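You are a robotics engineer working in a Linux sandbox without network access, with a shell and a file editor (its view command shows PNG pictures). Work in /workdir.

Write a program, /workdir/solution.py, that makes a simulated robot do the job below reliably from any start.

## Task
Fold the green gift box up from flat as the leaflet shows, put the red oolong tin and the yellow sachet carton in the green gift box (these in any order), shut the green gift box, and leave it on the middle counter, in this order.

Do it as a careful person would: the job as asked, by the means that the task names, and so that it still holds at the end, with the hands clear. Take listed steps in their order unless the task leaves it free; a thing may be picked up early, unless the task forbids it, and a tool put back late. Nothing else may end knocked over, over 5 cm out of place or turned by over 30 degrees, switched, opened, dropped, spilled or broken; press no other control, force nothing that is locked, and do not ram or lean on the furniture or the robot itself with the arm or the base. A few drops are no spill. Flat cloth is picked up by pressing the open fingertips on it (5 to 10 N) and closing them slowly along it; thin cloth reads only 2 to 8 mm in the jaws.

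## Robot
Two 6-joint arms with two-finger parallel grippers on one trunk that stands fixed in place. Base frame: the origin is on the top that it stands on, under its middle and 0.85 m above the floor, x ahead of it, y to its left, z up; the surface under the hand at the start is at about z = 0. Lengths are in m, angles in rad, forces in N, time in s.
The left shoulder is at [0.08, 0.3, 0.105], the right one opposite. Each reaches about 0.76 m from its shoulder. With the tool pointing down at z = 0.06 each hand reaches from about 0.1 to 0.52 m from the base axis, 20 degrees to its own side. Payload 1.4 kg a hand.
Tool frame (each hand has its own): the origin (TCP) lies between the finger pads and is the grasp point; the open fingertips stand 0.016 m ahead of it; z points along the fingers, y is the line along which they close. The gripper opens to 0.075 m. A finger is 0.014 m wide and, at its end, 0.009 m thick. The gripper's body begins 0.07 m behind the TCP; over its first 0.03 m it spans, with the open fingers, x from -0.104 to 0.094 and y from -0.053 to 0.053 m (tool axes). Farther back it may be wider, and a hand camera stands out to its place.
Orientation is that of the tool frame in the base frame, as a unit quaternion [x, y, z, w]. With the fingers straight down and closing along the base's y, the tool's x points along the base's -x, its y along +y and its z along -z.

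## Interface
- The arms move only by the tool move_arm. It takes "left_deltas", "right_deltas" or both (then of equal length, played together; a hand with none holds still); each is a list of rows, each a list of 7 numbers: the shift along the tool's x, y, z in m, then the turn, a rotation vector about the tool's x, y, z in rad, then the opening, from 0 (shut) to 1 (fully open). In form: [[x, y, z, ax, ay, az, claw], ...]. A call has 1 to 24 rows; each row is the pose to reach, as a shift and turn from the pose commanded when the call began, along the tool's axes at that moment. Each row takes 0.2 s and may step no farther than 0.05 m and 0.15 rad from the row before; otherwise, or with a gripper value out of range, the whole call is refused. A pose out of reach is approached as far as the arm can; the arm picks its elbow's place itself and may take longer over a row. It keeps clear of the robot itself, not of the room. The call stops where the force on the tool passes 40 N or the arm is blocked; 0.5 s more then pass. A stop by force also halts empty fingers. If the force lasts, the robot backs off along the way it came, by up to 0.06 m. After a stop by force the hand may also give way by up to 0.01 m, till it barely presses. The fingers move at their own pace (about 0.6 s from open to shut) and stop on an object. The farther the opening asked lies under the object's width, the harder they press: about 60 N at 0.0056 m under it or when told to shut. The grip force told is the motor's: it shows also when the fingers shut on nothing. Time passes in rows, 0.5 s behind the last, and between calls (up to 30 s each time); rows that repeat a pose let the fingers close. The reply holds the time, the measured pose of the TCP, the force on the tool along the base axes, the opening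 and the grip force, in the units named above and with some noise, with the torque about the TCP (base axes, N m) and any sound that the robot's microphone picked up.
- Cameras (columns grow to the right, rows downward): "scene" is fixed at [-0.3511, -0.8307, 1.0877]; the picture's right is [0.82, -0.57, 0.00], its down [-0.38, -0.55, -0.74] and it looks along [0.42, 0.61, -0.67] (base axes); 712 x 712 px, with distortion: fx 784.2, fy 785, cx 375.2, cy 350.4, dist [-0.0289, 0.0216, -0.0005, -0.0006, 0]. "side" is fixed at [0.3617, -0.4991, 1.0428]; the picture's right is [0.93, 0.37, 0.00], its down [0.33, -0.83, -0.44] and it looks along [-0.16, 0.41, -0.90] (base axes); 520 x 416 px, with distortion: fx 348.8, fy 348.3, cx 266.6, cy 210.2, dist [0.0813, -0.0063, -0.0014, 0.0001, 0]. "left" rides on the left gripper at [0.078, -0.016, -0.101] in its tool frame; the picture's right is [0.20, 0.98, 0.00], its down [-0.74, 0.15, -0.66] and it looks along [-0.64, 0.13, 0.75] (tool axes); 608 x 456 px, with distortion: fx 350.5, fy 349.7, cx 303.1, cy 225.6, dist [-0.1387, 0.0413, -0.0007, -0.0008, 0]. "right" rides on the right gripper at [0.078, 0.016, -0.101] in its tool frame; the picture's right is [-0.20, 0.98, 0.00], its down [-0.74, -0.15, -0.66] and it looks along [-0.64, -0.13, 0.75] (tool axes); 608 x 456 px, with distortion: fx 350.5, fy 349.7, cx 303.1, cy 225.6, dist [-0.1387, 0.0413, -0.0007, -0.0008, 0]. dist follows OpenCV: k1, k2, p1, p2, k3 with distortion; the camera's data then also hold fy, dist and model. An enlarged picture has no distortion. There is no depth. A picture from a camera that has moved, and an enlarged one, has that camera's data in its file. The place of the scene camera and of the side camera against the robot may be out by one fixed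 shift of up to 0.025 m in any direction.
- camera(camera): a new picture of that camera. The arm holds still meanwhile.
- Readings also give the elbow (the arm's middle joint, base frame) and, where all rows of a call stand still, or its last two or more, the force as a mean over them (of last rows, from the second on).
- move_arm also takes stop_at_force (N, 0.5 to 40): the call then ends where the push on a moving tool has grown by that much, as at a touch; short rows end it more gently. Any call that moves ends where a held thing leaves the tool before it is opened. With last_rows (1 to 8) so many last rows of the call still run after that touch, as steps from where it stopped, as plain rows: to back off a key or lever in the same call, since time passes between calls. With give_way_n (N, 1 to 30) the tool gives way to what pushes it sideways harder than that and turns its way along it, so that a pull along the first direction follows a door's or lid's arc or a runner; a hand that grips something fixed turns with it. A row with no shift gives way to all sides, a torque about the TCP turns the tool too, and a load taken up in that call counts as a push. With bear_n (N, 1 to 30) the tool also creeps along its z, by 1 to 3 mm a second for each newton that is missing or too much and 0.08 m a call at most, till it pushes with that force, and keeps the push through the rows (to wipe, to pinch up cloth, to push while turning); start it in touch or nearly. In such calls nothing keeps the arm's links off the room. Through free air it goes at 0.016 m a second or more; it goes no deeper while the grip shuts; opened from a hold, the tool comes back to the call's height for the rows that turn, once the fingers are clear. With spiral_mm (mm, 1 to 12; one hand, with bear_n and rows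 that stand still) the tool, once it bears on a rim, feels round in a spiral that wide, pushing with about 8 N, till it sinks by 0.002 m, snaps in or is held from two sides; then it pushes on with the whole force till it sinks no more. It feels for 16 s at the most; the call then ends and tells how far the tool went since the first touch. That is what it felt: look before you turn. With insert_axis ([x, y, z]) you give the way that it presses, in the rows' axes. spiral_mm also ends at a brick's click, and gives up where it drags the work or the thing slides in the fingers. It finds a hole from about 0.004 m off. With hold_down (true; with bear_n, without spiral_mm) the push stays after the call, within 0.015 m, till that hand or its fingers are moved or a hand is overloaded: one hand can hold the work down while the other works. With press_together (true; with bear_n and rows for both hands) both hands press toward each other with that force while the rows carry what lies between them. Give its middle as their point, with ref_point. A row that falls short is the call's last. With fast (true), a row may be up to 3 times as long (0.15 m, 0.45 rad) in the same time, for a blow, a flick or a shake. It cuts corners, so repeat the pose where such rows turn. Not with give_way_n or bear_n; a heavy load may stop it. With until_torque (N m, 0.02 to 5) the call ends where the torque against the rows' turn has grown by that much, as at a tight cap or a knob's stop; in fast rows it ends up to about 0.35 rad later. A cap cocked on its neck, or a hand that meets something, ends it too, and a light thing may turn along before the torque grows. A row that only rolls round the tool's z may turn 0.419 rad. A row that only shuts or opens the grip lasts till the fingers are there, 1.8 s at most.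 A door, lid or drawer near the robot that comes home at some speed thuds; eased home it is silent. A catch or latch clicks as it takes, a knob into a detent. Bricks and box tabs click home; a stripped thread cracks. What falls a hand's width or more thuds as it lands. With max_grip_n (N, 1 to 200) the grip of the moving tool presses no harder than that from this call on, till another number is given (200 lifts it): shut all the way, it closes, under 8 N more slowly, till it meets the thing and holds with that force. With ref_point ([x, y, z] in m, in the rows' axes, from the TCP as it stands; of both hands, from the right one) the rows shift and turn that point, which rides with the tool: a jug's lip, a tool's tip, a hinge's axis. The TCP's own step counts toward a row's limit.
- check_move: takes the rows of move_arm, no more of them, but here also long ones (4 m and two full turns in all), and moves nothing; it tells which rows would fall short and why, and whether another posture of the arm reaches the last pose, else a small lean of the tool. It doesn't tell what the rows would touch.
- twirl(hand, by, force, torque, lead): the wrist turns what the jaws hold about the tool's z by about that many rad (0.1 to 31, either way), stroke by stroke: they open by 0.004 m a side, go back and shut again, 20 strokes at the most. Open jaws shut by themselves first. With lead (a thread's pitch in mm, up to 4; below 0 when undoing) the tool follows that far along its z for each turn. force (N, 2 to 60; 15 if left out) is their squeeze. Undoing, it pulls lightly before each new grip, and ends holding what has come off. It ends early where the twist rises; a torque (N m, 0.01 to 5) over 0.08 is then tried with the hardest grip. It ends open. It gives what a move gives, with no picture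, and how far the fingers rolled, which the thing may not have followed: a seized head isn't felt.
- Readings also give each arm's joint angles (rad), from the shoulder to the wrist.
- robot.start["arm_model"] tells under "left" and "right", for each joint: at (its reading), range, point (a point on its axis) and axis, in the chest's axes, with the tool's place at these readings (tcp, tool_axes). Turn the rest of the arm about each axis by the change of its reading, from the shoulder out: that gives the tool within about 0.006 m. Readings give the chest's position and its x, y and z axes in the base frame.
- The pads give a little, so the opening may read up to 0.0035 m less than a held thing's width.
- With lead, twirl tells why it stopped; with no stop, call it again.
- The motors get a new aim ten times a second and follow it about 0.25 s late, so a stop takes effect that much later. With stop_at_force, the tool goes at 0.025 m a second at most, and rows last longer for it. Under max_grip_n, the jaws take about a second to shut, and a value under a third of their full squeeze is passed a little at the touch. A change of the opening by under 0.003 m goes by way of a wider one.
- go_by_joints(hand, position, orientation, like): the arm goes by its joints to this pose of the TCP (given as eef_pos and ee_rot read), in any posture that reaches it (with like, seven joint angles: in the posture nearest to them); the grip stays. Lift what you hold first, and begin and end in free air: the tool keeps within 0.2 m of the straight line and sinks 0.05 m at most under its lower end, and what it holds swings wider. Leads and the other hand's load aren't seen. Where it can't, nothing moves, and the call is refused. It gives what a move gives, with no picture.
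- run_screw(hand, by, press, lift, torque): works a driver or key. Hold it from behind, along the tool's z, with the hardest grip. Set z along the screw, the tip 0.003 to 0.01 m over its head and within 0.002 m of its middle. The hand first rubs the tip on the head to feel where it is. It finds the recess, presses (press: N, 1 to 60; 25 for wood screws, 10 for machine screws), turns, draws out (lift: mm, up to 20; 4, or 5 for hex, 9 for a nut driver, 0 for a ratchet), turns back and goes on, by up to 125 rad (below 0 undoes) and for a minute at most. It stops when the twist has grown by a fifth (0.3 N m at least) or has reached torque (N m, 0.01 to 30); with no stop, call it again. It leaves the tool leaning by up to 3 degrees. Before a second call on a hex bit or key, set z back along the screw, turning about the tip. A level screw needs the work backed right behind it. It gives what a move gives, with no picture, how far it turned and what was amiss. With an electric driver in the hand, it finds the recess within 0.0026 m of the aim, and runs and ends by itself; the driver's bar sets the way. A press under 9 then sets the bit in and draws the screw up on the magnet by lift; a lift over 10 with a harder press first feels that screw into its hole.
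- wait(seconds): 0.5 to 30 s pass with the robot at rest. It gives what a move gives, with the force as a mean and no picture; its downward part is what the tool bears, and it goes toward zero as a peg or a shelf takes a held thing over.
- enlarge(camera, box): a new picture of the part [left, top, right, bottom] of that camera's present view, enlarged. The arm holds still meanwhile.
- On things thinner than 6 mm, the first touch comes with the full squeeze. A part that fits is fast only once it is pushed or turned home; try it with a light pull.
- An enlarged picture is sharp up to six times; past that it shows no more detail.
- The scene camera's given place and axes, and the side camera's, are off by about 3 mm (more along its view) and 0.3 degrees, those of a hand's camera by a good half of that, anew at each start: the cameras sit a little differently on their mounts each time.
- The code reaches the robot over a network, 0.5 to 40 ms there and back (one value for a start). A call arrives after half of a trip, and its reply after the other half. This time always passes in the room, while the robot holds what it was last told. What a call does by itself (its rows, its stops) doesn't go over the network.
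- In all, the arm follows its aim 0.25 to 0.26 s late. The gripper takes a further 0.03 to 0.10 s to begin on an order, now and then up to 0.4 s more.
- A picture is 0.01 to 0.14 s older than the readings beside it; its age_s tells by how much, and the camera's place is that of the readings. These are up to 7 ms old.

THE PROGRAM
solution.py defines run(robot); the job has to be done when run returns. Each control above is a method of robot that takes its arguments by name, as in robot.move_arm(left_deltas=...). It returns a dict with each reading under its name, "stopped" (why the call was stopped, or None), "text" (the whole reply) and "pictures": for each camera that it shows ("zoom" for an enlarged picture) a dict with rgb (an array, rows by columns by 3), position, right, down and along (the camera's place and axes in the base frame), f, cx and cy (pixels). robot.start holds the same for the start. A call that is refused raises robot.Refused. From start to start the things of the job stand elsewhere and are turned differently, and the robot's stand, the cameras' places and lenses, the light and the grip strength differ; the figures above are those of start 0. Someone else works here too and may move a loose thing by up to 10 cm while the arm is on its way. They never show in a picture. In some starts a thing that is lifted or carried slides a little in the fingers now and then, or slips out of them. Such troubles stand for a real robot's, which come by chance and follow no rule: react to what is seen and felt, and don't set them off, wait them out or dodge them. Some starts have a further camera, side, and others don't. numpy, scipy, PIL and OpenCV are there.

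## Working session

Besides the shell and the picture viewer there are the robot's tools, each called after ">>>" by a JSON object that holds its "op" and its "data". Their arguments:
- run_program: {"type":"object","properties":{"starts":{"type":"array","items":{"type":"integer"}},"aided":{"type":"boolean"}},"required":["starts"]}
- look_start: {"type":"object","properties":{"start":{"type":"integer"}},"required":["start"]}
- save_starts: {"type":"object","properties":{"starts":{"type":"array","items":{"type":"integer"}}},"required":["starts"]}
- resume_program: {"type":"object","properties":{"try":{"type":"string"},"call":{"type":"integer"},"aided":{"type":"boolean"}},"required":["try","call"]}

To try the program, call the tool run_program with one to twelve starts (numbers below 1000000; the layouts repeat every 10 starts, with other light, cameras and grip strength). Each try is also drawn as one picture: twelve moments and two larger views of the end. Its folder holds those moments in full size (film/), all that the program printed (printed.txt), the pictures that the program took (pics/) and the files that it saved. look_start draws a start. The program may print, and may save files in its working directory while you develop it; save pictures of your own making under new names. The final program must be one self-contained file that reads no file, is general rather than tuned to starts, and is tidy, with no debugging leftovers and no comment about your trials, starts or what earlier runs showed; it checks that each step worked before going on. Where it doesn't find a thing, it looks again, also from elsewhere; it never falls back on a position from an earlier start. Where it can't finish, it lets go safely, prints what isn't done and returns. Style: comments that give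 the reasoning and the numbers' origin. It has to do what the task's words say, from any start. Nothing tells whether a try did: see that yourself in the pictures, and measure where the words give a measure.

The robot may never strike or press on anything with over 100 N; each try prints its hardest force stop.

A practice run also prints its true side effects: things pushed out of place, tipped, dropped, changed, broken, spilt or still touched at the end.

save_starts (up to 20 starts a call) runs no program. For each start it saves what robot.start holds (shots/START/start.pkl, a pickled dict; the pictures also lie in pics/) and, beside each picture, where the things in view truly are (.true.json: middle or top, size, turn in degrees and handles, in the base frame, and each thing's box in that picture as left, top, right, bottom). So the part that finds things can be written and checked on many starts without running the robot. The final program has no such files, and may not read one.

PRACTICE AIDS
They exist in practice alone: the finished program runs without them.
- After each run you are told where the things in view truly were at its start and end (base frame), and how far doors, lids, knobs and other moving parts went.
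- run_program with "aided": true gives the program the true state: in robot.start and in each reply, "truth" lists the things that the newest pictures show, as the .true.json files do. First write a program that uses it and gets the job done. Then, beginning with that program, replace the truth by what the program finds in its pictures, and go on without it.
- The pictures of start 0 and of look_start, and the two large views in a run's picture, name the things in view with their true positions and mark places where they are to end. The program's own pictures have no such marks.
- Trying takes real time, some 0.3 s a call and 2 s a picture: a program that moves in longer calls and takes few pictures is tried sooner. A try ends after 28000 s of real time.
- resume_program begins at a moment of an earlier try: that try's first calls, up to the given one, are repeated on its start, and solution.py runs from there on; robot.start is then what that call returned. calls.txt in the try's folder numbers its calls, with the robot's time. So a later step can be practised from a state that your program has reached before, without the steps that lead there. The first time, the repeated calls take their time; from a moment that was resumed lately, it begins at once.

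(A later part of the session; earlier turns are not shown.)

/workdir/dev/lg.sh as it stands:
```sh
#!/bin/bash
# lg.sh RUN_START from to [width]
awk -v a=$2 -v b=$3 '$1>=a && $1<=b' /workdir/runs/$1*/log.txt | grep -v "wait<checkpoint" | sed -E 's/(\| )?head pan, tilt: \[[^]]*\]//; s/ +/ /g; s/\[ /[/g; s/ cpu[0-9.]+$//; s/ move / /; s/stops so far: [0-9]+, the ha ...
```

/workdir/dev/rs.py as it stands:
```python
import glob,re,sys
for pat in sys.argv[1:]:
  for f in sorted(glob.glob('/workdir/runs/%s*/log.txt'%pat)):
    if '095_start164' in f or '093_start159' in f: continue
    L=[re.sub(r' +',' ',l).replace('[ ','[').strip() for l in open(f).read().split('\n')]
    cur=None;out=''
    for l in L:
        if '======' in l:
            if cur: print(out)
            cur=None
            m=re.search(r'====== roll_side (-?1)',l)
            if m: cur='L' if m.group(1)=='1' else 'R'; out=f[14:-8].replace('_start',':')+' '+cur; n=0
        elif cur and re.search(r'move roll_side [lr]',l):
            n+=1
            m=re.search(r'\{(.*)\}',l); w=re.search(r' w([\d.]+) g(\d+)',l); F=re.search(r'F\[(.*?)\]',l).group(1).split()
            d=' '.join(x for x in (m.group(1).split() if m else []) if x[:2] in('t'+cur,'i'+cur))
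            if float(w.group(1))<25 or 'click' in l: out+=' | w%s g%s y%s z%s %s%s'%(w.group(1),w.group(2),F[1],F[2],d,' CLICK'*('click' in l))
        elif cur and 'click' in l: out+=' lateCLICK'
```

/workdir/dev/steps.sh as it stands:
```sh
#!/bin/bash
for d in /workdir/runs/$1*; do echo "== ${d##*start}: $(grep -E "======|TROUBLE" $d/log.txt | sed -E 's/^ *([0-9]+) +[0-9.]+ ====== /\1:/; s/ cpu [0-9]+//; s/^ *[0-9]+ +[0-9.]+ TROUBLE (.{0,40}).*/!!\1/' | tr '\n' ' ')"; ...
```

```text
truly, at the end (base frame, m): green gift box middle [0.257, -0.021, 0.002], turned -109.0 degrees; red oolong tin middle [0.263, -0.022, 0.029], turned 71.0 degrees; yellow sachet carton middle [0.268, -0.015, 0.012], turned 72.0 degrees; middle counter top [0.23, 0.02, 0.0], turned -90.0 degrees; green gift box right back ear middle [0.258, -0.106, 0.03], turned to 89.5 degrees (shut 90.0, open 0.0); green gift box right wall top middle [0.231, -0.097, 0.063], turned to 80.5 degrees (shut 90.0, open 0.0); green gift box right outer wall middle [0.23, -0.1, 0.032], turned to 89.6 degrees (shut 90.0, open 0.0); green gift box left wall top middle [0.283, 0.055, 0.063], turned to 85.4 degrees (shut 90.0, open 0.0); green gift box right inner wall middle [0.232, -0.093, 0.034], turned to 98.8 degrees (shut 90.0, open 0.0); green gift box left front ear middle [0.255, 0.065, 0.031], turned to 89.4 degrees (shut 90.0, open 0.0); green gift box left outer wall middle [0.284, 0.058, 0.032], turned to 89.6 degrees (shut 90.0, open 0.0); gift box leaflet middle [0.504, 0.117, 0.133], turned -90.0 degrees; green gift box right lid wing middle [0.236, -0.085, 0.038], turned to 101.4 degrees (shut 90.0, open 0.0); green gift box left inner wall middle [0.282, 0.052, 0.033], turned to 93.9 degrees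 (shut 90.0, open 0.0); green gift box left back ear middle [0.31, 0.046, 0.03], turned to 89.5 degrees (shut 90.0, open 0.0); green gift box left lid wing middle [0.28, 0.043, 0.038], turned to 101.0 degrees (shut 90.0, open 0.0)
truly, parts that move: green gift box left lid wing turns from 90 (shut) to 0 (open) degrees: 0 at the start, -0.5 to 172 on the way, 101 at the end; green gift box left back ear turns from 90 (shut) to 0 (open) degrees: 0 at the start, -35.7 to 142.6 on the way, 89.5 at the end; green gift box left inner wall turns from 90 (shut) to 0 (open) degrees: -0 at the start, -6.9 to 108 on the way, 93.9 at the end; green gift box left wall top turns from 90 (shut) to 0 (open) degrees: -0 at the start, -0 to 99.6 on the way, 85.4 at the end; green gift box left outer wall turns from 90 (shut) to 0 (open) degrees: -0 at the start, -0.1 to 90.4 on the way, 89.6 at the end; green gift box right lid wing turns from 90 (shut) to 0 (open) degrees: 0 at the start, -0.5 to 172 on the way, 101.4 at the end; green gift box tuck flap turns from 90 (shut) to 0 (open) degrees: -0 at the start, -0 to 115.6 on the way, 88.2 at the end; green gift box lid turns from 90 (shut) to 0 (open) degrees: -0 at the start, -2.4 to 91.4 on the way, 91.4 at the end
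26 steps; last fold_w-1@505 shut_lid@531 None@554 missing 0 cpu 97 MB 223

start 150: the program ran to its end; ended at 1079 s after 610 calls; force stops 0; side effects: none; picture: runs/096_start150/film.png
truly, at the start (base frame, m): green gift box middle [0.097, 0.134, 0.002], turned -96.0 degrees; red oolong tin middle [0.303, 0.415, 0.009], turned 27.0 degrees; green gift box inside top [0.101, 0.134, 0.003], turned -96.0 degrees; yellow sachet carton middle [0.279, -0.076, 0.009], turned -88.0 degrees; middle counter top [0.23, 0.12, 0.0], turned -90.0 degrees; gift box leaflet middle [0.501, 0.184, 0.133], turned -90.0 degrees; green gift box left lid wing middle [0.268, 0.211, 0.002], turned to 0.0 degrees (shut 90.0, open 0.0); green gift box tuck flap middle [0.335, 0.11, 0.002], turned to -0.0 degrees (shut 90.0, open 0.0); green gift box left back ear middle [0.187, 0.228, 0.002], turned to 0.0 degrees (shut 90.0, open 0.0); green gift box lid middle [0.258, 0.118, 0.002], turned to -0.0 degrees (shut 90.0, open 0.0); green gift box back wall middle [0.179, 0.126, 0.002], turned to -0.0 degrees (shut 90.0, open 0.0); green gift box left inner wall middle [0.115, 0.314, 0.002], turned to -0.0 degrees (shut 90.0, open 0.0); green gift box left wall top middle [0.112, 0.281, 0.002], turned to -0.0 degrees (shut 90.0, open 0.0); green gift box left outer wall middle [0.108, 0.247, 0.002], turned to -0.0 degrees (shut 90.0, open 0.0); green gift box right lid wing middle [0.249, 0.024, 0.002], turned to 0.0 degrees (shut 90.0, open 0.0); white cutlery holder middle [0.444, -0.588, 0.317], turned -88.0 degrees
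truly, at the end (base frame, m): green gift box middle [0.263, -0.025, 0.002], turned -108.0 degrees; red oolong tin middle [0.268, -0.026, 0.029], turned -108.0 degrees; green gift box inside top [0.266, -0.026, 0.003], turned -108.0 degrees; yellow sachet carton middle [0.271, -0.026, 0.012], turned -106.0 degrees; middle counter top [0.23, 0.12, 0.0], turned -90.0 degrees; gift box leaflet middle [0.501, 0.184, 0.133], turned -90.0 degrees; green gift box right back ear middle [0.265, -0.11, 0.03], turned to 89.5 degrees (shut 90.0, open 0.0); green gift box right wall top middle [0.238, -0.101, 0.063], turned to 89.3 degrees (shut 90.0, open 0.0); green gift box right outer wall middle [0.237, -0.105, 0.032], turned to 89.5 degrees (shut 90.0, open 0.0); green gift box right inner wall middle [0.239, -0.098, 0.033], turned to 90.0 degrees (shut 90.0, open 0.0); green gift box right lid wing middle [0.243, -0.09, 0.038], turned to 101.1 degrees (shut 90.0, open 0.0); green gift box left wall top middle [0.288, 0.051, 0.063], turned to 84.1 degrees (shut 90.0, open 0.0); green gift box left front ear middle [0.26, 0.06, 0.031], turned to 89.4 degrees (shut 90.0, open 0.0); green gift box left outer wall middle [0.289, 0.054, 0.032], turned to 89.6 degrees (shut 90.0, open 0.0); green gift box left inner wall middle [0.286, 0.047, 0.034], turned to 95.2 degrees (shut 90.0, open 0.0); green gift box left back ear middle [0.314, 0.042, 0.03], turned to 89.5 degrees (shut 90.0, open 0.0)
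truly, parts that move: green gift box left lid wing turns from 90 (shut) to 0 (open) degrees: 0 at the start, -0.7 to 172 on the way, 101.1 at the end; green gift box tuck flap turns from 90 (shut) to 0 (open) degrees: -0 at the start, -0 to 115.5 on the way, 88.2 at the end; green gift box left back ear turns from 90 (shut) to 0 (open) degrees: 0 at the start, -35.4 to 140.4 on the way, 89.5 at the end; green gift box lid turns from 90 (shut) to 0 (open) degrees: -0 at the start, -2 to 91.4 on the way, 91.4 at the end; green gift box back wall turns from 90 (shut) to 0 (open) degrees: -0 at the start, -0.1 to 150.3 on the way, 91.3 at the end; green gift box left inner wall turns from 90 (shut) to 0 (open) degrees: -0 at the start, -7 to 110.7 on the way, 95.2 at the end; green gift box left wall top turns from 90 (shut) to 0 (open) degrees: -0 at the start, -0 to 98.3 on the way, 84.1 at the end; green gift box left outer wall turns from 90 (shut) to 0 (open) degrees: -0 at the start, -0 to 89.9 on the way, 89.6 at the end
Starting afresh after set_aside: stopped in row 5 (right hand): the force on the tool changed by as much as was asked; the commanded pose now lies on the row's line, as far along as the tool got
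29 steps; last fold_w-1@551 shut_lid@581 None@609 missing 0 cpu 106 MB 225

start 153: the program ran to its end; ended at 1021 s after 575 calls; force stops 0; side effects: none; picture: runs/096_start153/film.png
truly, at the start (base frame, m): green gift box middle [0.133, 0.041, 0.002], turned -84.0 degrees; red oolong tin middle [0.328, 0.323, 0.009], turned -174.0 degrees; green gift box inside top [0.137, 0.041, 0.003], turned -84.0 degrees; yellow sachet carton middle [0.315, -0.208, 0.009], turned -25.0 degrees; middle counter top [0.23, 0.02, 0.0], turned -90.0 degrees; gift box leaflet middle [0.498, 0.119, 0.133], turned -90.0 degrees; green gift box left lid wing middle [0.284, 0.152, 0.002], turned to 0.0 degrees (shut 90.0, open 0.0); green gift box tuck flap middle [0.371, 0.067, 0.002], turned to -0.0 degrees (shut 90.0, open 0.0); green gift box left back ear middle [0.202, 0.152, 0.002], turned to 0.0 degrees (shut 90.0, open 0.0); green gift box lid middle [0.294, 0.059, 0.002], turned to -0.0 degrees (shut 90.0, open 0.0); green gift box right lid wing middle [0.305, -0.035, 0.002], turned to 0.0 degrees (shut 90.0, open 0.0); green gift box right inner wall middle [0.153, -0.139, 0.002], turned to -0.0 degrees (shut 90.0, open 0.0); green gift box left inner wall middle [0.113, 0.221, 0.002], turned to -0.0 degrees (shut 90.0, open 0.0); green gift box right back ear middle [0.224, -0.052, 0.002], turned to 0.0 degrees (shut 90.0, open 0.0); green gift box left wall top middle [0.117, 0.188, 0.002], turned to -0.0 degrees (shut 90.0, open 0.0); green gift box back wall middle [0.215, 0.05, 0.002], turned to -0.0 degrees (shut 90.0, open 0.0)
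truly, at the end (base frame, m): green gift box middle [0.244, -0.02, 0.002], turned -108.0 degrees; red oolong tin middle [0.255, -0.024, 0.029], turned 72.0 degrees; green gift box inside top [0.248, -0.021, 0.003], turned -108.0 degrees; yellow sachet carton middle [0.254, -0.018, 0.012], turned 71.0 degrees; middle counter top [0.23, 0.02, 0.0], turned -90.0 degrees; green gift box right back ear middle [0.246, -0.105, 0.03], turned to 89.5 degrees (shut 90.0, open 0.0); green gift box right wall top middle [0.22, -0.096, 0.063], turned to 85.1 degrees (shut 90.0, open 0.0); green gift box left wall top middle [0.268, 0.057, 0.063], turned to 84.3 degrees (shut 90.0, open 0.0); green gift box left front ear middle [0.24, 0.065, 0.031], turned to 89.4 degrees (shut 90.0, open 0.0); green gift box left outer wall middle [0.269, 0.06, 0.032], turned to 89.6 degrees (shut 90.0, open 0.0); green gift box right outer wall middle [0.218, -0.099, 0.032], turned to 89.6 degrees (shut 90.0, open 0.0); green gift box right inner wall middle [0.221, -0.093, 0.033], turned to 94.2 degrees (shut 90.0, open 0.0); green gift box left inner wall middle [0.267, 0.053, 0.034], turned to 95.0 degrees (shut 90.0, open 0.0); green gift box right lid wing middle [0.225, -0.084, 0.038], turned to 102.0 degrees (shut 90.0, open 0.0); gift box leaflet middle [0.498, 0.119, 0.133], turned -90.0 degrees; green gift box left back ear middle [0.295, 0.048, 0.03], turned to 89.5 degrees (shut 90.0, open 0.0)
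truly, parts that move: green gift box left lid wing turns from 90 (shut) to 0 (open) degrees: 0 at the start, -0.7 to 172 on the way, 100.6 at the end; green gift box tuck flap turns from 90 (shut) to 0 (open) degrees: -0 at the start, -0 to 115.5 on the way, 88.2 at the end; green gift box left back ear turns from 90 (shut) to 0 (open) degrees: 0 at the start, -26.3 to 147.3 on the way, 89.5 at the end; green gift box lid turns from 90 (shut) to 0 (open) degrees: -0 at the start, -1.7 to 91.4 on the way, 91.4 at the end; green gift box right lid wing turns from 90 (shut) to 0 (open) degrees: 0 at the start, -1.5 to 172 on the way, 102 at the end; green gift box right inner wall turns from 90 (shut) to 0 (open) degrees: -0 at the start, -10.4 to 109.2 on the way, 94.2 at the end; green gift box left inner wall turns from 90 (shut) to 0 (open) degrees: -0 at the start, -7.2 to 109.5 on the way, 95 at the end; green gift box right back ear turns from 90 (shut) to 0 (open) degrees: 0 at the start, -26.3 to 140.8 on the way, 89.5 at the end
27 steps; last fold_w-1@524 shut_lid@542 None@574 missing 0 cpu 102 MB 222

start 159: the program ran to its end; ended at 1035 s after 596 calls; force stops 0; side effects: none; picture: runs/096_start159/film.png
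truly, at the start (base frame, m): green gift box middle [0.133, 0.069, 0.002], turned -102.0 degrees; red oolong tin middle [0.289, 0.321, 0.009], turned 114.0 degrees; green gift box inside top [0.137, 0.068, 0.003], turned -102.0 degrees; yellow sachet carton middle [0.372, -0.156, 0.009], turned 23.0 degrees; middle counter top [0.23, 0.02, 0.0], turned -90.0 degrees; gift box leaflet middle [0.504, 0.117, 0.133], turned -90.0 degrees; green gift box left lid wing middle [0.311, 0.128, 0.002], turned to 0.0 degrees (shut 90.0, open 0.0); green gift box left back ear middle [0.233, 0.153, 0.002], turned to 0.0 degrees (shut 90.0, open 0.0); green gift box left inner wall middle [0.17, 0.246, 0.002], turned to -0.0 degrees (shut 90.0, open 0.0); green gift box left wall top middle [0.163, 0.213, 0.002], turned to -0.0 degrees (shut 90.0, open 0.0); green gift box left outer wall middle [0.156, 0.18, 0.002], turned to -0.0 degrees (shut 90.0, open 0.0); green gift box right lid wing middle [0.273, -0.057, 0.002], turned to 0.0 degrees (shut 90.0, open 0.0); green gift box tuck flap middle [0.367, 0.02, 0.002], turned to -0.0 degrees (shut 90.0, open 0.0); green gift box lid middle [0.292, 0.035, 0.002], turned to -0.0 degrees (shut 90.0, open 0.0); green gift box back wall middle [0.213, 0.052, 0.002], turned to -0.0 degrees (shut 90.0, open 0.0); green gift box right back ear middle [0.191, -0.048, 0.002], turned to 0.0 degrees (shut 90.0, open 0.0)
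truly, at the end (base frame, m): green gift box middle [0.257, -0.024, 0.002], turned -108.0 degrees; red oolong tin middle [0.263, -0.029, 0.029], turned 72.0 degrees; green gift box inside top [0.261, -0.026, 0.003], turned -108.0 degrees; middle counter top [0.23, 0.02, 0.0], turned -90.0 degrees; green gift box right back ear middle [0.259, -0.109, 0.03], turned to 89.5 degrees (shut 90.0, open 0.0); green gift box right wall top middle [0.232, -0.101, 0.063], turned to 88.9 degrees (shut 90.0, open 0.0); green gift box right outer wall middle [0.231, -0.104, 0.032], turned to 89.5 degrees (shut 90.0, open 0.0); green gift box right inner wall middle [0.233, -0.097, 0.033], turned to 90.4 degrees (shut 90.0, open 0.0); green gift box right lid wing middle [0.237, -0.089, 0.038], turned to 101.4 degrees (shut 90.0, open 0.0); green gift box left wall top middle [0.282, 0.052, 0.063], turned to 86.0 degrees (shut 90.0, open 0.0); green gift box left front ear middle [0.254, 0.061, 0.031], turned to 89.4 degrees (shut 90.0, open 0.0); green gift box left outer wall middle [0.283, 0.055, 0.032], turned to 89.6 degrees (shut 90.0, open 0.0); gift box leaflet middle [0.504, 0.117, 0.133], turned -90.0 degrees; green gift box left inner wall middle [0.281, 0.048, 0.033], turned to 93.3 degrees (shut 90.0, open 0.0); green gift box right front ear middle [0.204, -0.091, 0.031], turned to 89.4 degrees (shut 90.0, open 0.0); green gift box left back ear middle [0.309, 0.043, 0.03], turned to 89.5 degrees (shut 90.0, open 0.0)
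truly, parts that move: green gift box left lid wing turns from 90 (shut) to 0 (open) degrees: 0 at the start, -0.8 to 172 on the way, 102.2 at the end; green gift box left back ear turns from 90 (shut) to 0 (open) degrees: 0 at the start, -36.3 to 150.2 on the way, 89.5 at the end; green gift box left inner wall turns from 90 (shut) to 0 (open) degrees: -0 at the start, -7.3 to 109.9 on the way, 93.3 at the end; green gift box left wall top turns from 90 (shut) to 0 (open) degrees: -0 at the start, -1 to 99.2 on the way, 86 at the end; green gift box left outer wall turns from 90 (shut) to 0 (open) degrees: -0 at the start, -0.9 to 90.2 on the way, 89.6 at the end; green gift box right lid wing turns from 90 (shut) to 0 (open) degrees: 0 at the start, -1.3 to 172 on the way, 101.4 at the end; green gift box tuck flap turns from 90 (shut) to 0 (open) degrees: -0 at the start, -0 to 112.9 on the way, 88.1 at the end; green gift box lid turns from 90 (shut) to 0 (open) degrees: -0 at the start, -2.6 to 91.4 on the way, 91.4 at the end
Starting afresh after fold_wing: the box is not as it was
28 steps; last ! shut_lid@564 None@595 missing 0 cpu 97 MB 223

start 158: the program ran to its end; ended at 1028 s after 566 calls; force stops 0; side effects: none; picture: runs/096_start158/film.png
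truly, at the start (base frame, m): green gift box middle [0.064, 0.15, 0.002], turned -80.0 degrees; red oolong tin middle [0.26, 0.398, 0.009], turned 19.0 degrees; green gift box inside top [0.068, 0.15, 0.003], turned -80.0 degrees; yellow sachet carton middle [0.242, -0.176, 0.009], turned 88.0 degrees; middle counter top [0.18, 0.07, 0.0], turned -90.0 degrees; green gift box left lid wing middle [0.208, 0.27, 0.002], turned to 0.0 degrees (shut 90.0, open 0.0); green gift box tuck flap middle [0.3, 0.19, 0.002], turned to -0.0 degrees (shut 90.0, open 0.0); green gift box lid middle [0.224, 0.177, 0.002], turned to -0.0 degrees (shut 90.0, open 0.0); green gift box left back ear middle [0.126, 0.264, 0.002], turned to 0.0 degrees (shut 90.0, open 0.0); gift box leaflet middle [0.451, 0.119, 0.133], turned -91.0 degrees; green gift box back wall middle [0.145, 0.163, 0.002], turned to -0.0 degrees (shut 90.0, open 0.0); green gift box right lid wing middle [0.24, 0.084, 0.002], turned to 0.0 degrees (shut 90.0, open 0.0); green gift box left outer wall middle [0.045, 0.262, 0.002], turned to -0.0 degrees (shut 90.0, open 0.0); green gift box left wall top middle [0.039, 0.295, 0.002], turned to -0.0 degrees (shut 90.0, open 0.0); green gift box left inner wall middle [0.034, 0.328, 0.002], turned to -0.0 degrees (shut 90.0, open 0.0); green gift box right back ear middle [0.161, 0.062, 0.002], turned to 0.0 degrees (shut 90.0, open 0.0)
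truly, at the end (base frame, m): green gift box middle [0.238, -0.023, 0.002], turned -109.0 degrees; red oolong tin middle [0.247, -0.03, 0.029], turned -111.0 degrees; green gift box inside top [0.241, -0.024, 0.003], turned -109.0 degrees; yellow sachet carton middle [0.247, -0.019, 0.012], turned 69.0 degrees; middle counter top [0.18, 0.07, 0.0], turned -90.0 degrees; gift box leaflet middle [0.451, 0.119, 0.133], turned -91.0 degrees; green gift box right back ear middle [0.238, -0.108, 0.03], turned to 89.5 degrees (shut 90.0, open 0.0); green gift box left wall top middle [0.264, 0.053, 0.063], turned to 89.1 degrees (shut 90.0, open 0.0); green gift box left front ear middle [0.237, 0.062, 0.031], turned to 89.4 degrees (shut 90.0, open 0.0); green gift box left outer wall middle [0.265, 0.056, 0.032], turned to 89.5 degrees (shut 90.0, open 0.0); green gift box right wall top middle [0.211, -0.099, 0.062], turned to 91.5 degrees (shut 90.0, open 0.0); green gift box right outer wall middle [0.21, -0.102, 0.032], turned to 89.5 degrees (shut 90.0, open 0.0); green gift box left inner wall middle [0.263, 0.049, 0.033], turned to 90.2 degrees (shut 90.0, open 0.0); green gift box right inner wall middle [0.212, -0.095, 0.033], turned to 87.8 degrees (shut 90.0, open 0.0); green gift box left back ear middle [0.291, 0.043, 0.03], turned to 89.5 degrees (shut 90.0, open 0.0); green gift box left lid wing middle [0.262, 0.042, 0.038], turned to 98.3 degrees (shut 90.0, open 0.0)
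truly, parts that move: green gift box left lid wing turns from 90 (shut) to 0 (open) degrees: 0 at the start, -0.6 to 172 on the way, 98.3 at the end; green gift box tuck flap turns from 90 (shut) to 0 (open) degrees: -0 at the start, -0 to 113.1 on the way, 88.2 at the end; green gift box lid turns from 90 (shut) to 0 (open) degrees: -0 at the start, -1.4 to 91.4 on the way, 91.4 at the end; green gift box left back ear turns from 90 (shut) to 0 (open) degrees: 0 at the start, -20.2 to 143.3 on the way, 89.5 at the end; green gift box back wall turns from 90 (shut) to 0 (open) degrees: -0 at the start, -0 to 145.2 on the way, 91.3 at the end; green gift box right lid wing turns from 90 (shut) to 0 (open) degrees: 0 at the start, -1 to 172 on the way, 101.8 at the end; green gift box left outer wall turns from 90 (shut) to 0 (open) degrees: -0 at the start, -0.2 to 90.4 on the way, 89.5 at the end; green gift box left wall top turns from 90 (shut) to 0 (open) degrees: -0 at the start, -0 to 97.4 on the way, 89.1 at the end
26 steps; last fold_w-1@525 shut_lid@540 None@565 missing 0 cpu 100 MB 225

start 161: the program ran to its end; ended at 1021 s after 562 calls; force stops 0; side effects: none; picture: runs/096_start161/film.png
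truly, at the start (base frame, m): green gift box middle [0.147, 0.045, 0.002], turned -122.0 degrees; red oolong tin middle [0.187, 0.395, 0.009], turned -172.0 degrees; green gift box inside top [0.15, 0.043, 0.003], turned -122.0 degrees; yellow sachet carton middle [0.318, -0.242, 0.009], turned 147.0 degrees; middle counter top [0.23, 0.02, 0.0], turned -90.0 degrees; green gift box tuck flap middle [0.349, -0.082, 0.002], turned to -0.0 degrees (shut 90.0, open 0.0); green gift box right lid wing middle [0.234, -0.121, 0.002], turned to 0.0 degrees (shut 90.0, open 0.0); green gift box left inner wall middle [0.243, 0.198, 0.002], turned to -0.0 degrees (shut 90.0, open 0.0); green gift box lid middle [0.285, -0.042, 0.002], turned to -0.0 degrees (shut 90.0, open 0.0); green gift box left wall top middle [0.226, 0.17, 0.002], turned to -0.0 degrees (shut 90.0, open 0.0); green gift box left front ear middle [0.133, 0.175, 0.002], turned to -0.0 degrees (shut 90.0, open 0.0); green gift box left outer wall middle [0.208, 0.141, 0.002], turned to -0.0 degrees (shut 90.0, open 0.0); green gift box right back ear middle [0.161, -0.085, 0.002], turned to 0.0 degrees (shut 90.0, open 0.0); green gift box left lid wing middle [0.335, 0.038, 0.002], turned to 0.0 degrees (shut 90.0, open 0.0); green gift box back wall middle [0.217, 0.001, 0.002], turned to -0.0 degrees (shut 90.0, open 0.0); green gift box left back ear middle [0.27, 0.089, 0.002], turned to 0.0 degrees (shut 90.0, open 0.0)
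truly, at the end (base frame, m): green gift box middle [0.254, -0.023, 0.002], turned -109.0 degrees; red oolong tin middle [0.257, -0.032, 0.029], turned 72.0 degrees; green gift box inside top [0.258, -0.024, 0.003], turned -109.0 degrees; yellow sachet carton middle [0.266, -0.017, 0.012], turned -111.0 degrees; middle counter top [0.23, 0.02, 0.0], turned -90.0 degrees; green gift box right back ear middle [0.255, -0.108, 0.03], turned to 89.5 degrees (shut 90.0, open 0.0); green gift box right wall top middle [0.228, -0.099, 0.062], turned to 92.0 degrees (shut 90.0, open 0.0); green gift box right outer wall middle [0.227, -0.102, 0.032], turned to 89.6 degrees (shut 90.0, open 0.0); green gift box right inner wall middle [0.229, -0.095, 0.033], turned to 87.3 degrees (shut 90.0, open 0.0); green gift box right lid wing middle [0.233, -0.087, 0.038], turned to 101.7 degrees (shut 90.0, open 0.0); green gift box left wall top middle [0.28, 0.053, 0.063], turned to 87.8 degrees (shut 90.0, open 0.0); green gift box left front ear middle [0.252, 0.063, 0.031], turned to 89.4 degrees (shut 90.0, open 0.0); green gift box left outer wall middle [0.281, 0.056, 0.032], turned to 89.5 degrees (shut 90.0, open 0.0); green gift box left inner wall middle [0.279, 0.049, 0.033], turned to 91.5 degrees (shut 90.0, open 0.0); gift box leaflet middle [0.502, 0.108, 0.133], turned -90.0 degrees; green gift box left back ear middle [0.307, 0.044, 0.03], turned to 89.5 degrees (shut 90.0, open 0.0)
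truly, parts that move: green gift box tuck flap turns from 90 (shut) to 0 (open) degrees: -0 at the start, -0 to 110.2 on the way, 88.2 at the end; green gift box right lid wing turns from 90 (shut) to 0 (open) degrees: 0 at the start, -1.4 to 172 on the way, 101.7 at the end; green gift box left inner wall turns from 90 (shut) to 0 (open) degrees: -0 at the start, -7.2 to 108.9 on the way, 91.5 at the end; green gift box lid turns from 90 (shut) to 0 (open) degrees: -0 at the start, -2.6 to 91.4 on the way, 91.4 at the end; green gift box left wall top turns from 90 (shut) to 0 (open) degrees: -0 at the start, -0 to 98.7 on the way, 87.8 at the end; green gift box left front ear turns from 90 (shut) to 0 (open) degrees: -0 at the start, -15 to 136.2 on the way, 89.4 at the end; green gift box left outer wall turns from 90 (shut) to 0 (open) degrees: -0 at the start, -0.2 to 89.9 on the way, 89.5 at the end; green gift box right back ear turns from 90 (shut) to 0 (open) degrees: 0 at the start, -38.7 to 139.4 on the way, 89.5 at the end
26 steps; last fold_w-1@512 shut_lid@537 None@561 missing 0 cpu 99 MB 223

start 162: the program ran to its end; ended at 993 s after 568 calls; force stops 0; side effects: none; picture: runs/096_start162/film.png
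truly, at the start (base frame, m): green gift box middle [0.115, 0.104, 0.002], turned -89.0 degrees; red oolong tin middle [0.262, 0.338, 0.009], turned 163.0 degrees; green gift box inside top [0.119, 0.104, 0.003], turned -89.0 degrees; yellow sachet carton middle [0.218, -0.121, 0.009], turned -13.0 degrees; middle counter top [0.23, 0.02, 0.0], turned -90.0 degrees; green gift box left lid wing middle [0.276, 0.201, 0.002], turned to 0.0 degrees (shut 90.0, open 0.0); gift box leaflet middle [0.498, 0.1, 0.133], turned -90.0 degrees; green gift box tuck flap middle [0.354, 0.108, 0.002], turned to -0.0 degrees (shut 90.0, open 0.0); green gift box left back ear middle [0.194, 0.208, 0.002], turned to 0.0 degrees (shut 90.0, open 0.0); green gift box lid middle [0.278, 0.107, 0.002], turned to -0.0 degrees (shut 90.0, open 0.0); green gift box back wall middle [0.198, 0.105, 0.002], turned to -0.0 degrees (shut 90.0, open 0.0); green gift box left inner wall middle [0.112, 0.284, 0.002], turned to -0.0 degrees (shut 90.0, open 0.0); green gift box left wall top middle [0.113, 0.251, 0.002], turned to -0.0 degrees (shut 90.0, open 0.0); green gift box left outer wall middle [0.113, 0.218, 0.002], turned to -0.0 degrees (shut 90.0, open 0.0); green gift box right lid wing middle [0.28, 0.013, 0.002], turned to 0.0 degrees (shut 90.0, open 0.0); green gift box right inner wall middle [0.119, -0.077, 0.002], turned to -0.0 degrees (shut 90.0, open 0.0)
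truly, at the end (base frame, m): green gift box middle [0.254, -0.021, 0.002], turned -108.0 degrees; red oolong tin middle [0.261, -0.025, 0.029], turned 73.0 degrees; green gift box inside top [0.258, -0.023, 0.003], turned -108.0 degrees; yellow sachet carton middle [0.264, -0.02, 0.012], turned 73.0 degrees; middle counter top [0.23, 0.02, 0.0], turned -90.0 degrees; green gift box right back ear middle [0.256, -0.106, 0.03], turned to 89.5 degrees (shut 90.0, open 0.0); green gift box left wall top middle [0.278, 0.055, 0.063], turned to 84.1 degrees (shut 90.0, open 0.0); green gift box right wall top middle [0.229, -0.098, 0.063], turned to 85.4 degrees (shut 90.0, open 0.0); green gift box left front ear middle [0.25, 0.064, 0.031], turned to 89.4 degrees (shut 90.0, open 0.0); green gift box left outer wall middle [0.279, 0.058, 0.032], turned to 89.6 degrees (shut 90.0, open 0.0); green gift box right outer wall middle [0.228, -0.101, 0.032], turned to 89.6 degrees (shut 90.0, open 0.0); green gift box right inner wall middle [0.231, -0.094, 0.033], turned to 93.9 degrees (shut 90.0, open 0.0); green gift box left inner wall middle [0.277, 0.051, 0.034], turned to 95.2 degrees (shut 90.0, open 0.0); green gift box right lid wing middle [0.234, -0.086, 0.038], turned to 101.3 degrees (shut 90.0, open 0.0); green gift box left back ear middle [0.305, 0.046, 0.03], turned to 89.5 degrees (shut 90.0, open 0.0); gift box leaflet middle [0.498, 0.1, 0.133], turned -90.0 degrees
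truly, parts that move: green gift box left lid wing turns from 90 (shut) to 0 (open) degrees: 0 at the start, -1 to 172 on the way, 101.2 at the end; green gift box tuck flap turns from 90 (shut) to 0 (open) degrees: -0 at the start, -0 to 115.5 on the way, 88.2 at the end; green gift box left back ear turns from 90 (shut) to 0 (open) degrees: 0 at the start, -35.6 to 142.1 on the way, 89.5 at the end; green gift box lid turns from 90 (shut) to 0 (open) degrees: -0 at the start, -2 to 91.4 on the way, 91.4 at the end; green gift box back wall turns from 90 (shut) to 0 (open) degrees: -0 at the start, -0 to 150.4 on the way, 91.3 at the end; green gift box left inner wall turns from 90 (shut) to 0 (open) degrees: -0 at the start, -7.4 to 109.1 on the way, 95.2 at the end; green gift box left wall top turns from 90 (shut) to 0 (open) degrees: -0 at the start, -0 to 98.9 on the way, 84.1 at the end; green gift box left outer wall turns from 90 (shut) to 0 (open) degrees: -0 at the start, -0.2 to 89.9 on the way, 89.6 at the end
26 steps; last fold_w-1@514 shut_lid@543 None@567 missing 0 cpu 98 MB 224
```

```bash
cd /workdir; dev/steps.sh 096 | sed -E 's/[0-9]+:(set_aside|lift_tuck|raise_lid|lift_front|fold_ear|raise_side|pull_back)[^:]* //g' | cut -c1-420; python3 dev/rs.py 096 | grep -v "CLICK | w2[0-9.]* g[01] y-\?[0-9] z-\?[0-9] $" | cut -c1-330;  python3 dev/rs.py 096 | awk -F'|' 'NF>5' | cut -c1-420
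```

```text
== 150: hand): the force 176:fold_back 200:break_top 1 237:break_top 1 329:set_back_upright 1 339:roll_side 1 361:break_top -1 455:roll_side -1 479:pack carton 502:pack tin 525:fold_wing 1 551:fold_wing -1 581:shut_lid 609:None 
== 153: 157:fold_back 182:break_top 1 272:set_back_upright 1 282:roll_side 1 304:break_top -1 405:roll_side -1 429:pack carton 451:pack tin 472:fold_wing 1 496:fold_wing -1 524:fold_wing -1 542:shut_lid 574:None 
== 158: 163:fold_back 189:break_top 1 277:set_back_upright 1 287:roll_side 1 309:break_top -1 401:roll_side -1 425:pack carton 449:pack tin 472:fold_wing 1 499:fold_wing -1 525:fold_wing -1 540:shut_lid 565:None 
== 159: 179:fold_back 204:break_top 1 295:set_back_upright 1 305:roll_side 1 327:break_top -1 419:roll_side -1 448:pack carton 470:pack tin 491:fold_wing 1 519:fold_wing -1 545:fold_wing -1 !!the box is not as it was fold_wing:2149> 564:shut_lid 595:None 
== 161: 162:fold_back 187:break_top 1 275:set_back_upright 1 285:roll_side 1 307:break_top -1 402:roll_side -1 427:pack carton 449:pack tin 471:fold_wing 1 494:fold_wing 1 512:fold_wing -1 537:shut_lid 561:None 
== 162: 156:fold_back 181:break_top 1 215:break_top 1 293:set_back_upright 1 303:roll_side 1 327:break_top -1 418:roll_side -1 442:pack carton 466:pack tin 488:fold_wing 1 514:fold_wing -1 543:shut_lid 567:None 
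== 164: 152:fold_back 178:break_top 1 274:set_back_upright 1 284:roll_side 1 306:break_top -1 397:roll_side -1 421:pack carton 443:pack tin 465:fold_wing 1 490:fold_wing -1 519:shut_lid 549:None 
== 165: 161:fold_back 187:break_top 1 224:break_top 1 294:set_back_upright 1 304:roll_side 1 326:break_top -1 417:roll_side -1 442:pack carton 465:pack tin 487:fold_wing 1 510:fold_wing -1 538:shut_lid 564:None 
== 166: 163:fold_back 188:break_top 1 274:set_back_upright 1 303:set_back_upright 1 313:roll_side 1 !!stopped in row 6 (left hand): the force  337:roll_side 1 369:break_top -1 465:roll_side -1 489:pack carton 512:pack tin 533:fold_wing 1 558:fold_wing -1 585:fold_wing -1 602:shut_lid 628:None 
== 167: 161:fold_back 186:break_top 1 274:set_back_upright 1 284:roll_side 1 306:break_top -1 397:roll_side -1 421:pack carton !!stopped in row 16 (right hand): the held 453:pack carton 460:pack tin 482:fold_wing 1 505:fold_wing -1 538:shut_lid 566:None 
== 174: 153:fold_back 178:break_top 1 272:set_back_upright 1 282:roll_side 1 304:break_top -1 395:roll_side -1 419:pack carton 446:pack tin 467:fold_wing 1 490:fold_wing -1 519:shut_lid 544:shut_lid 568:shut_lid 594:shut_lid 617:shut_lid 640:shut_lid 663:shut_lid !!the box is not as it was shut_lid:2192>a 688:shut_lid 710:shut_lid 733:shut_lid 756:shut_lid 
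== 179: 176:fold_back 200:break_top 1 291:set_back_upright 1 301:roll_side 1 323:break_top -1 414:roll_side -1 438:pack carton 460:pack tin 481:fold_wing 1 505:fold_wing -1 531:shut_lid 554:None 
096:158 L | w8.4 g56 y-2 z8 tL73 iL107 | w8.4 g54 y-1 z21  | w9.7 g4 y1 z7 tL94 iL86 CLICK | w23.3 g0 y0 z-2 tL92
096:159 L | w8.3 g61 y-2 z6 tL70 iL110 | w8.3 g60 y-3 z21  | w9.6 g6 y-3 z8 tL90 iL90 CLICK | w24.0 g0 y-5 z-1 tL87
096:166 L
096:159 R | w8.6 g36 y3 z8 tR70 iR110 | w8.6 g36 y0 z21  | w9.6 g8 y-1 z14 tR74 iR106 | w23.6 g0 y-1 z-3  | w8.5 g60 y5 z2  | w8.5 g60 y2 z18  | w10.1 g1 y-1 z12 tR93 iR88 CLICK | w23.9 g0 y0 z-4 
```

```bash
cd /workdir; n=$(grep -m1 "====== shut_lid" runs/096_start174/log.txt | awk '{print $1}'); dev/lg.sh 096_start174 $((n-4)) $((n+82)) 190 | sed -E 's/feL.*iL [0-9]+(\([0-9]+!?\))? //; s/feR.*iR [0-9]+(\([0-9]+!?\))? //'
```

```text
 515 904.7 U[scri] fit 0.81 box [240.4 19.1 0.5] err [-1.6 -3.9 0.5] F 86 B 91 tuck 42 feR 89 beR 89 wR 92(102!) oR 90 tR 83 iR 96
 516 907.0 face<inspect<fold_wing r6 F[1 -3 -4] w74.6 g0 
 518 907.0 U[scriri] fit 0.81 box [240.1 19.8 0.2] err [-1.9 -3.2 0.2] F 86 B 91 tuck 43 feR 89 beR 89 wR 103 oR 89 tR 83 iR 96
 519 908.5 ====== shut_lid cpu 91
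 520 911.2 hold_front<shut_lid l11 F[-4 2 6] w2.4 g52 {box248,-18,-18 F91}
 521 911.2 U[sc] fit 0.81 box [245.7 -19.3 -17.3] err [-2.3 -1.3 0.7] F 89 B 91 tuck 43 feR 89 beR 89 wR 103 oR 90 tR 83 iR 96
 522 913.6 withdraw<release<shut_lid l8 F[-1 -1 -3] w28.6 g0 {wL99}
 523 919.6 travel<park<shut_lid l24 F[-4 0 -3] w28.6 g0 
 524 921.2 travel<park<shut_lid l5 F[-4 -2 -2] w28.6 g0 
 525 921.2 U[sc] fit 0.71 box [245.5 -19.4 -18.3] err [-3.5 -1.4 -0.3] F 89 B 91 tuck 43 feR 89 beR 89 wR 103 oR 90 tR 83 iR 96
 526 924.7 travel<approach<shut_lid r12 F[-3 -1 -2] w43.6 g0 
 528 924.7 U[scri] fit 0.86 box [245.6 -19.3 -18.1] err [-3.4 -1.3 -0.1] F 89 B 89 tuck 41 feR 89 beR 89 wR 103 oR 90 tR 83 iR 96
 529 925.8 approach<shut_lid r1 F[-2 -2 -3] w43.6 g0 
 530 931.3 shut_lid r24 F[6 0 7] w40.7 g4 {box235,-13,-17 lid8}
 531 933.6 shut_lid r9 F[-4 -4 16] w41.8 g12 {box234,-12,-18^4 lid36 tuck50}
 532 935.6 shut_lid r5 F[-2 2 14] w36.1 g29 {box234,-12,-18 lid44 tuck43}
 533 937.4 shut_lid r6 F[2 -3 1] w70.5 g2 {lid54}
 534 940.0 press_home<shut_lid r8 F[-3 -2 14] w72.8 g20 {box233,-11,-18^8 lid73 tuck30}
 535 943.5 wait wait<press_home<shut_lid 
 536 945.0 press_home<shut_lid r14 F[-2 0 5] w70.3 g2 stopped in row 5 (right hand): the held thing left the tool {box228,-10,-18^1 lid56 tuck45}
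 537 947.5 press_home<shut_lid l10 F[-5 -1 -2] w28.6 g0 r10 F[-1 -2 -3] w70.1 g0 {box223,-8,-19 lid37}
 539 947.5 BEYOND [array([3566., 136.]), array([0., 0.])]
 540 949.6 face<inspect<press_home<shut_l r6 F[-1 2 3] w70.1 g0 {lid34}
 541 950.3 go_b face<inspect<press_home<shut_lid r0 F[2 -1 -4] w70.1 g0 
 543 950.3 U[scri] fit 0.90 box [219.2 -12.2 -17.8] err [-2.8 -2.2 -0.8] F 90 B 92 lid 34 tuck 46 feR 89 beR 89 wR 107(101) oR 91 tR 83 iR 96
 544 952.0 ====== shut_lid cpu 94
 545 955.1 travel<park<shut_lid r13 F[-6 0 -3] w70.1 g0 
 546 957.9 travel<approach<press_wall<shut_lid l11 F[-2 1 0] w0.0 g36 
 547 958.6 go_b travel<approach<press_wall<shut_lid l0 F[1 2 1] w0.0 g36 
 549 958.6 U[scle] fit 0.90 box [218.8 -12.1 -17.7] err [-3.2 -2.1 -0.7] F 90 B 91 lid 35 tuck 46 feR 89 beR 89 wR 107(101) oR 89 tR 83 iR 96
 550 959.8 approach<press_wall<shut_lid l1 F[5 -1 0] w0.0 g36 
 551 961.9 press_wall<shut_lid l8 F[-1 0 5] w0.0 g36 
 552 966.4 travel<approach<shut_lid r17 F[1 4 2] w46.9 g0 
 554 966.4 U[scri] fit 0.79 box [218.7 -11.8 -17.4] err [-3.3 -1.8 -0.4] F 90 B 92 lid 33 tuck 46 feR 89 beR 89 wR 107(101) oR 90 tR 83 iR 96
 555 967.6 approach<shut_lid r1 F[-1 -5 -4] w46.9 g0 
 556 972.5 shut_lid r22 F[-1 -1 3] w40.2 g0 {box240,-16,-9 lid76 tuck63}
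 557 974.6 shut_lid r5 F[1 0 4] w31.6 g0 {lid79 tuck52}
 558 976.3 withdraw<release<shut_lid l6 F[-1 -1 -2] w0.0 g36 
 559 978.0 shut_lid r6 F[-1 -5 0] w70.1 g1 {box254,-19,-9 lid74}
 560 980.2 press_home<shut_lid r8 F[0 0 4] w70.1 g0 {lid86}
 561 983.7 wait wait<press_home<shut_lid 
 562 987.2 press_home<shut_lid r14 F[0 -5 -4] w70.1 g0 {lid52}
 564 987.2 BEYOND [array([1440., 2410.]), array([0., 0.])]
 565 989.3 face<inspect<press_home<shut_l r6 F[-1 2 3] w70.1 g0 
 567 989.3 U[scri] fit 0.91 box [255.2 -20.2 -10.6] err [-1.8 -1.2 -0.6] F 91 B 93 lid 50 tuck 55(51) feR 89 beR 89 wR 103 oR 90 tR 83 iR 96
 568 991.2 ====== shut_lid cpu 97
 569 994.6 travel<park<shut_lid r14 F[-6 1 -3] w70.1 g0 
 570 995.8 travel<approach<press_wall<shut_lid l3 F[-5 1 -1] w0.0 g35 
 572 995.8 U[scle] fit 0.88 box [254.5 -20.7 -10.2] err [-2.5 -1.7 -0.2] F 91 B 93 lid 51 tuck 55(51) feR 89 beR 89 wR 103 oR 90 tR 83 iR 96
 573 996.9 approach<press_wall<shut_lid l1 F[5 0 1] w0.0 g36 
 574 999.0 press_wall<shut_lid l8 F[3 0 8] w0.0 g36 
 575 1004.0 travel<approach<shut_lid r20 F[0 2 3] w53.0 g0 
 577 1004.0 U[scri] fit 0.89 box [255. -20.6 -10.4] err [-2. -1.6 -0.4] F 91 B 92 lid 51 tuck 55(51) feR 89 beR 89 wR 103 oR 90 tR 83 iR 96
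 578 1005.2 approach<shut_lid r1 F[0 -5 -3] w53.0 g0 
 579 1009.4 shut_lid r18 F[0 4 2] w41.1 g0 {box269,-22,-3 lid83 tuck61}
 580 1011.4 shut_lid r5 F[0 -1 4] w31.8 g0 {tuck55}
 581 1013.1 withdraw<release<shut_lid l6 F[0 0 -3] w0.0 g36 
 582 1014.8 shut_lid r6 F[0 -4 -1] w70.1 g0 {lid78 tuck52}
 583 1017.0 press_home<shut_lid r8 F[-4 0 13] w70.2 g1 {lid87 tuck36}
 584 1020.5 wait wait<press_home<shut_lid 
 585 1023.8 press_home<shut_lid r14 F[0 -1 -3] w70.0 g0 {lid54 tuck41}
 587 1023.8 BEYOND [array([2686., 1459.]), array([22., 0.])]
 588 1026.1 face<inspect<press_home<shut_l r7 F[0 3 3] w70.0 g0 
 590 1026.1 U[scri] fit 0.78 box [266. -23.1 -3.4] err [-4. -1.1 -0.4] F 91 B 94(91) lid 54 tuck 52(41!) feR 89 beR 89 wR 103 oR 90 tR 83 iR 96
 591 1028.8 face<inspect<press_home<shut_l r6 F[-4 -1 -4] w70.0 g0 
 593 1028.8 U[scriri] fit 0.92 box [266.6 -23.2 -3. ] err [-3.4 -1.2 -0. ] F 91 B 93 lid 52 tuck 41 feR 89 beR 89 wR 103 oR 90 tR 83 iR 96
 594 1030.6 ====== shut_lid cpu 101
 595 1034.6 travel<park<shut_lid r17 F[-6 0 -3] w70.0 g0 
 596 1035.7 travel<approach<press_wall<shut_lid l3 F[6 -1 0] w0.0 g36 
 598 1035.7 U[scle] fit 0.87 box [266.3 -24.2 -3.2] err [-3.7 -2.2 -0.2] F 91 B 92 lid 53 tuck 41 feR 89 beR 89 wR 103 oR 90 tR 83 iR 96
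 599 1036.9 approach<press_wall<shut_lid l1 F[-4 2 -1] w0.0 g36 
 600 1039.0 press_wall<shut_lid l8 F[4 -1 6] w0.0 g36 
 601 1044.6 travel<approach<shut_lid r22 F[2 4 2] w45.0 g0 
```

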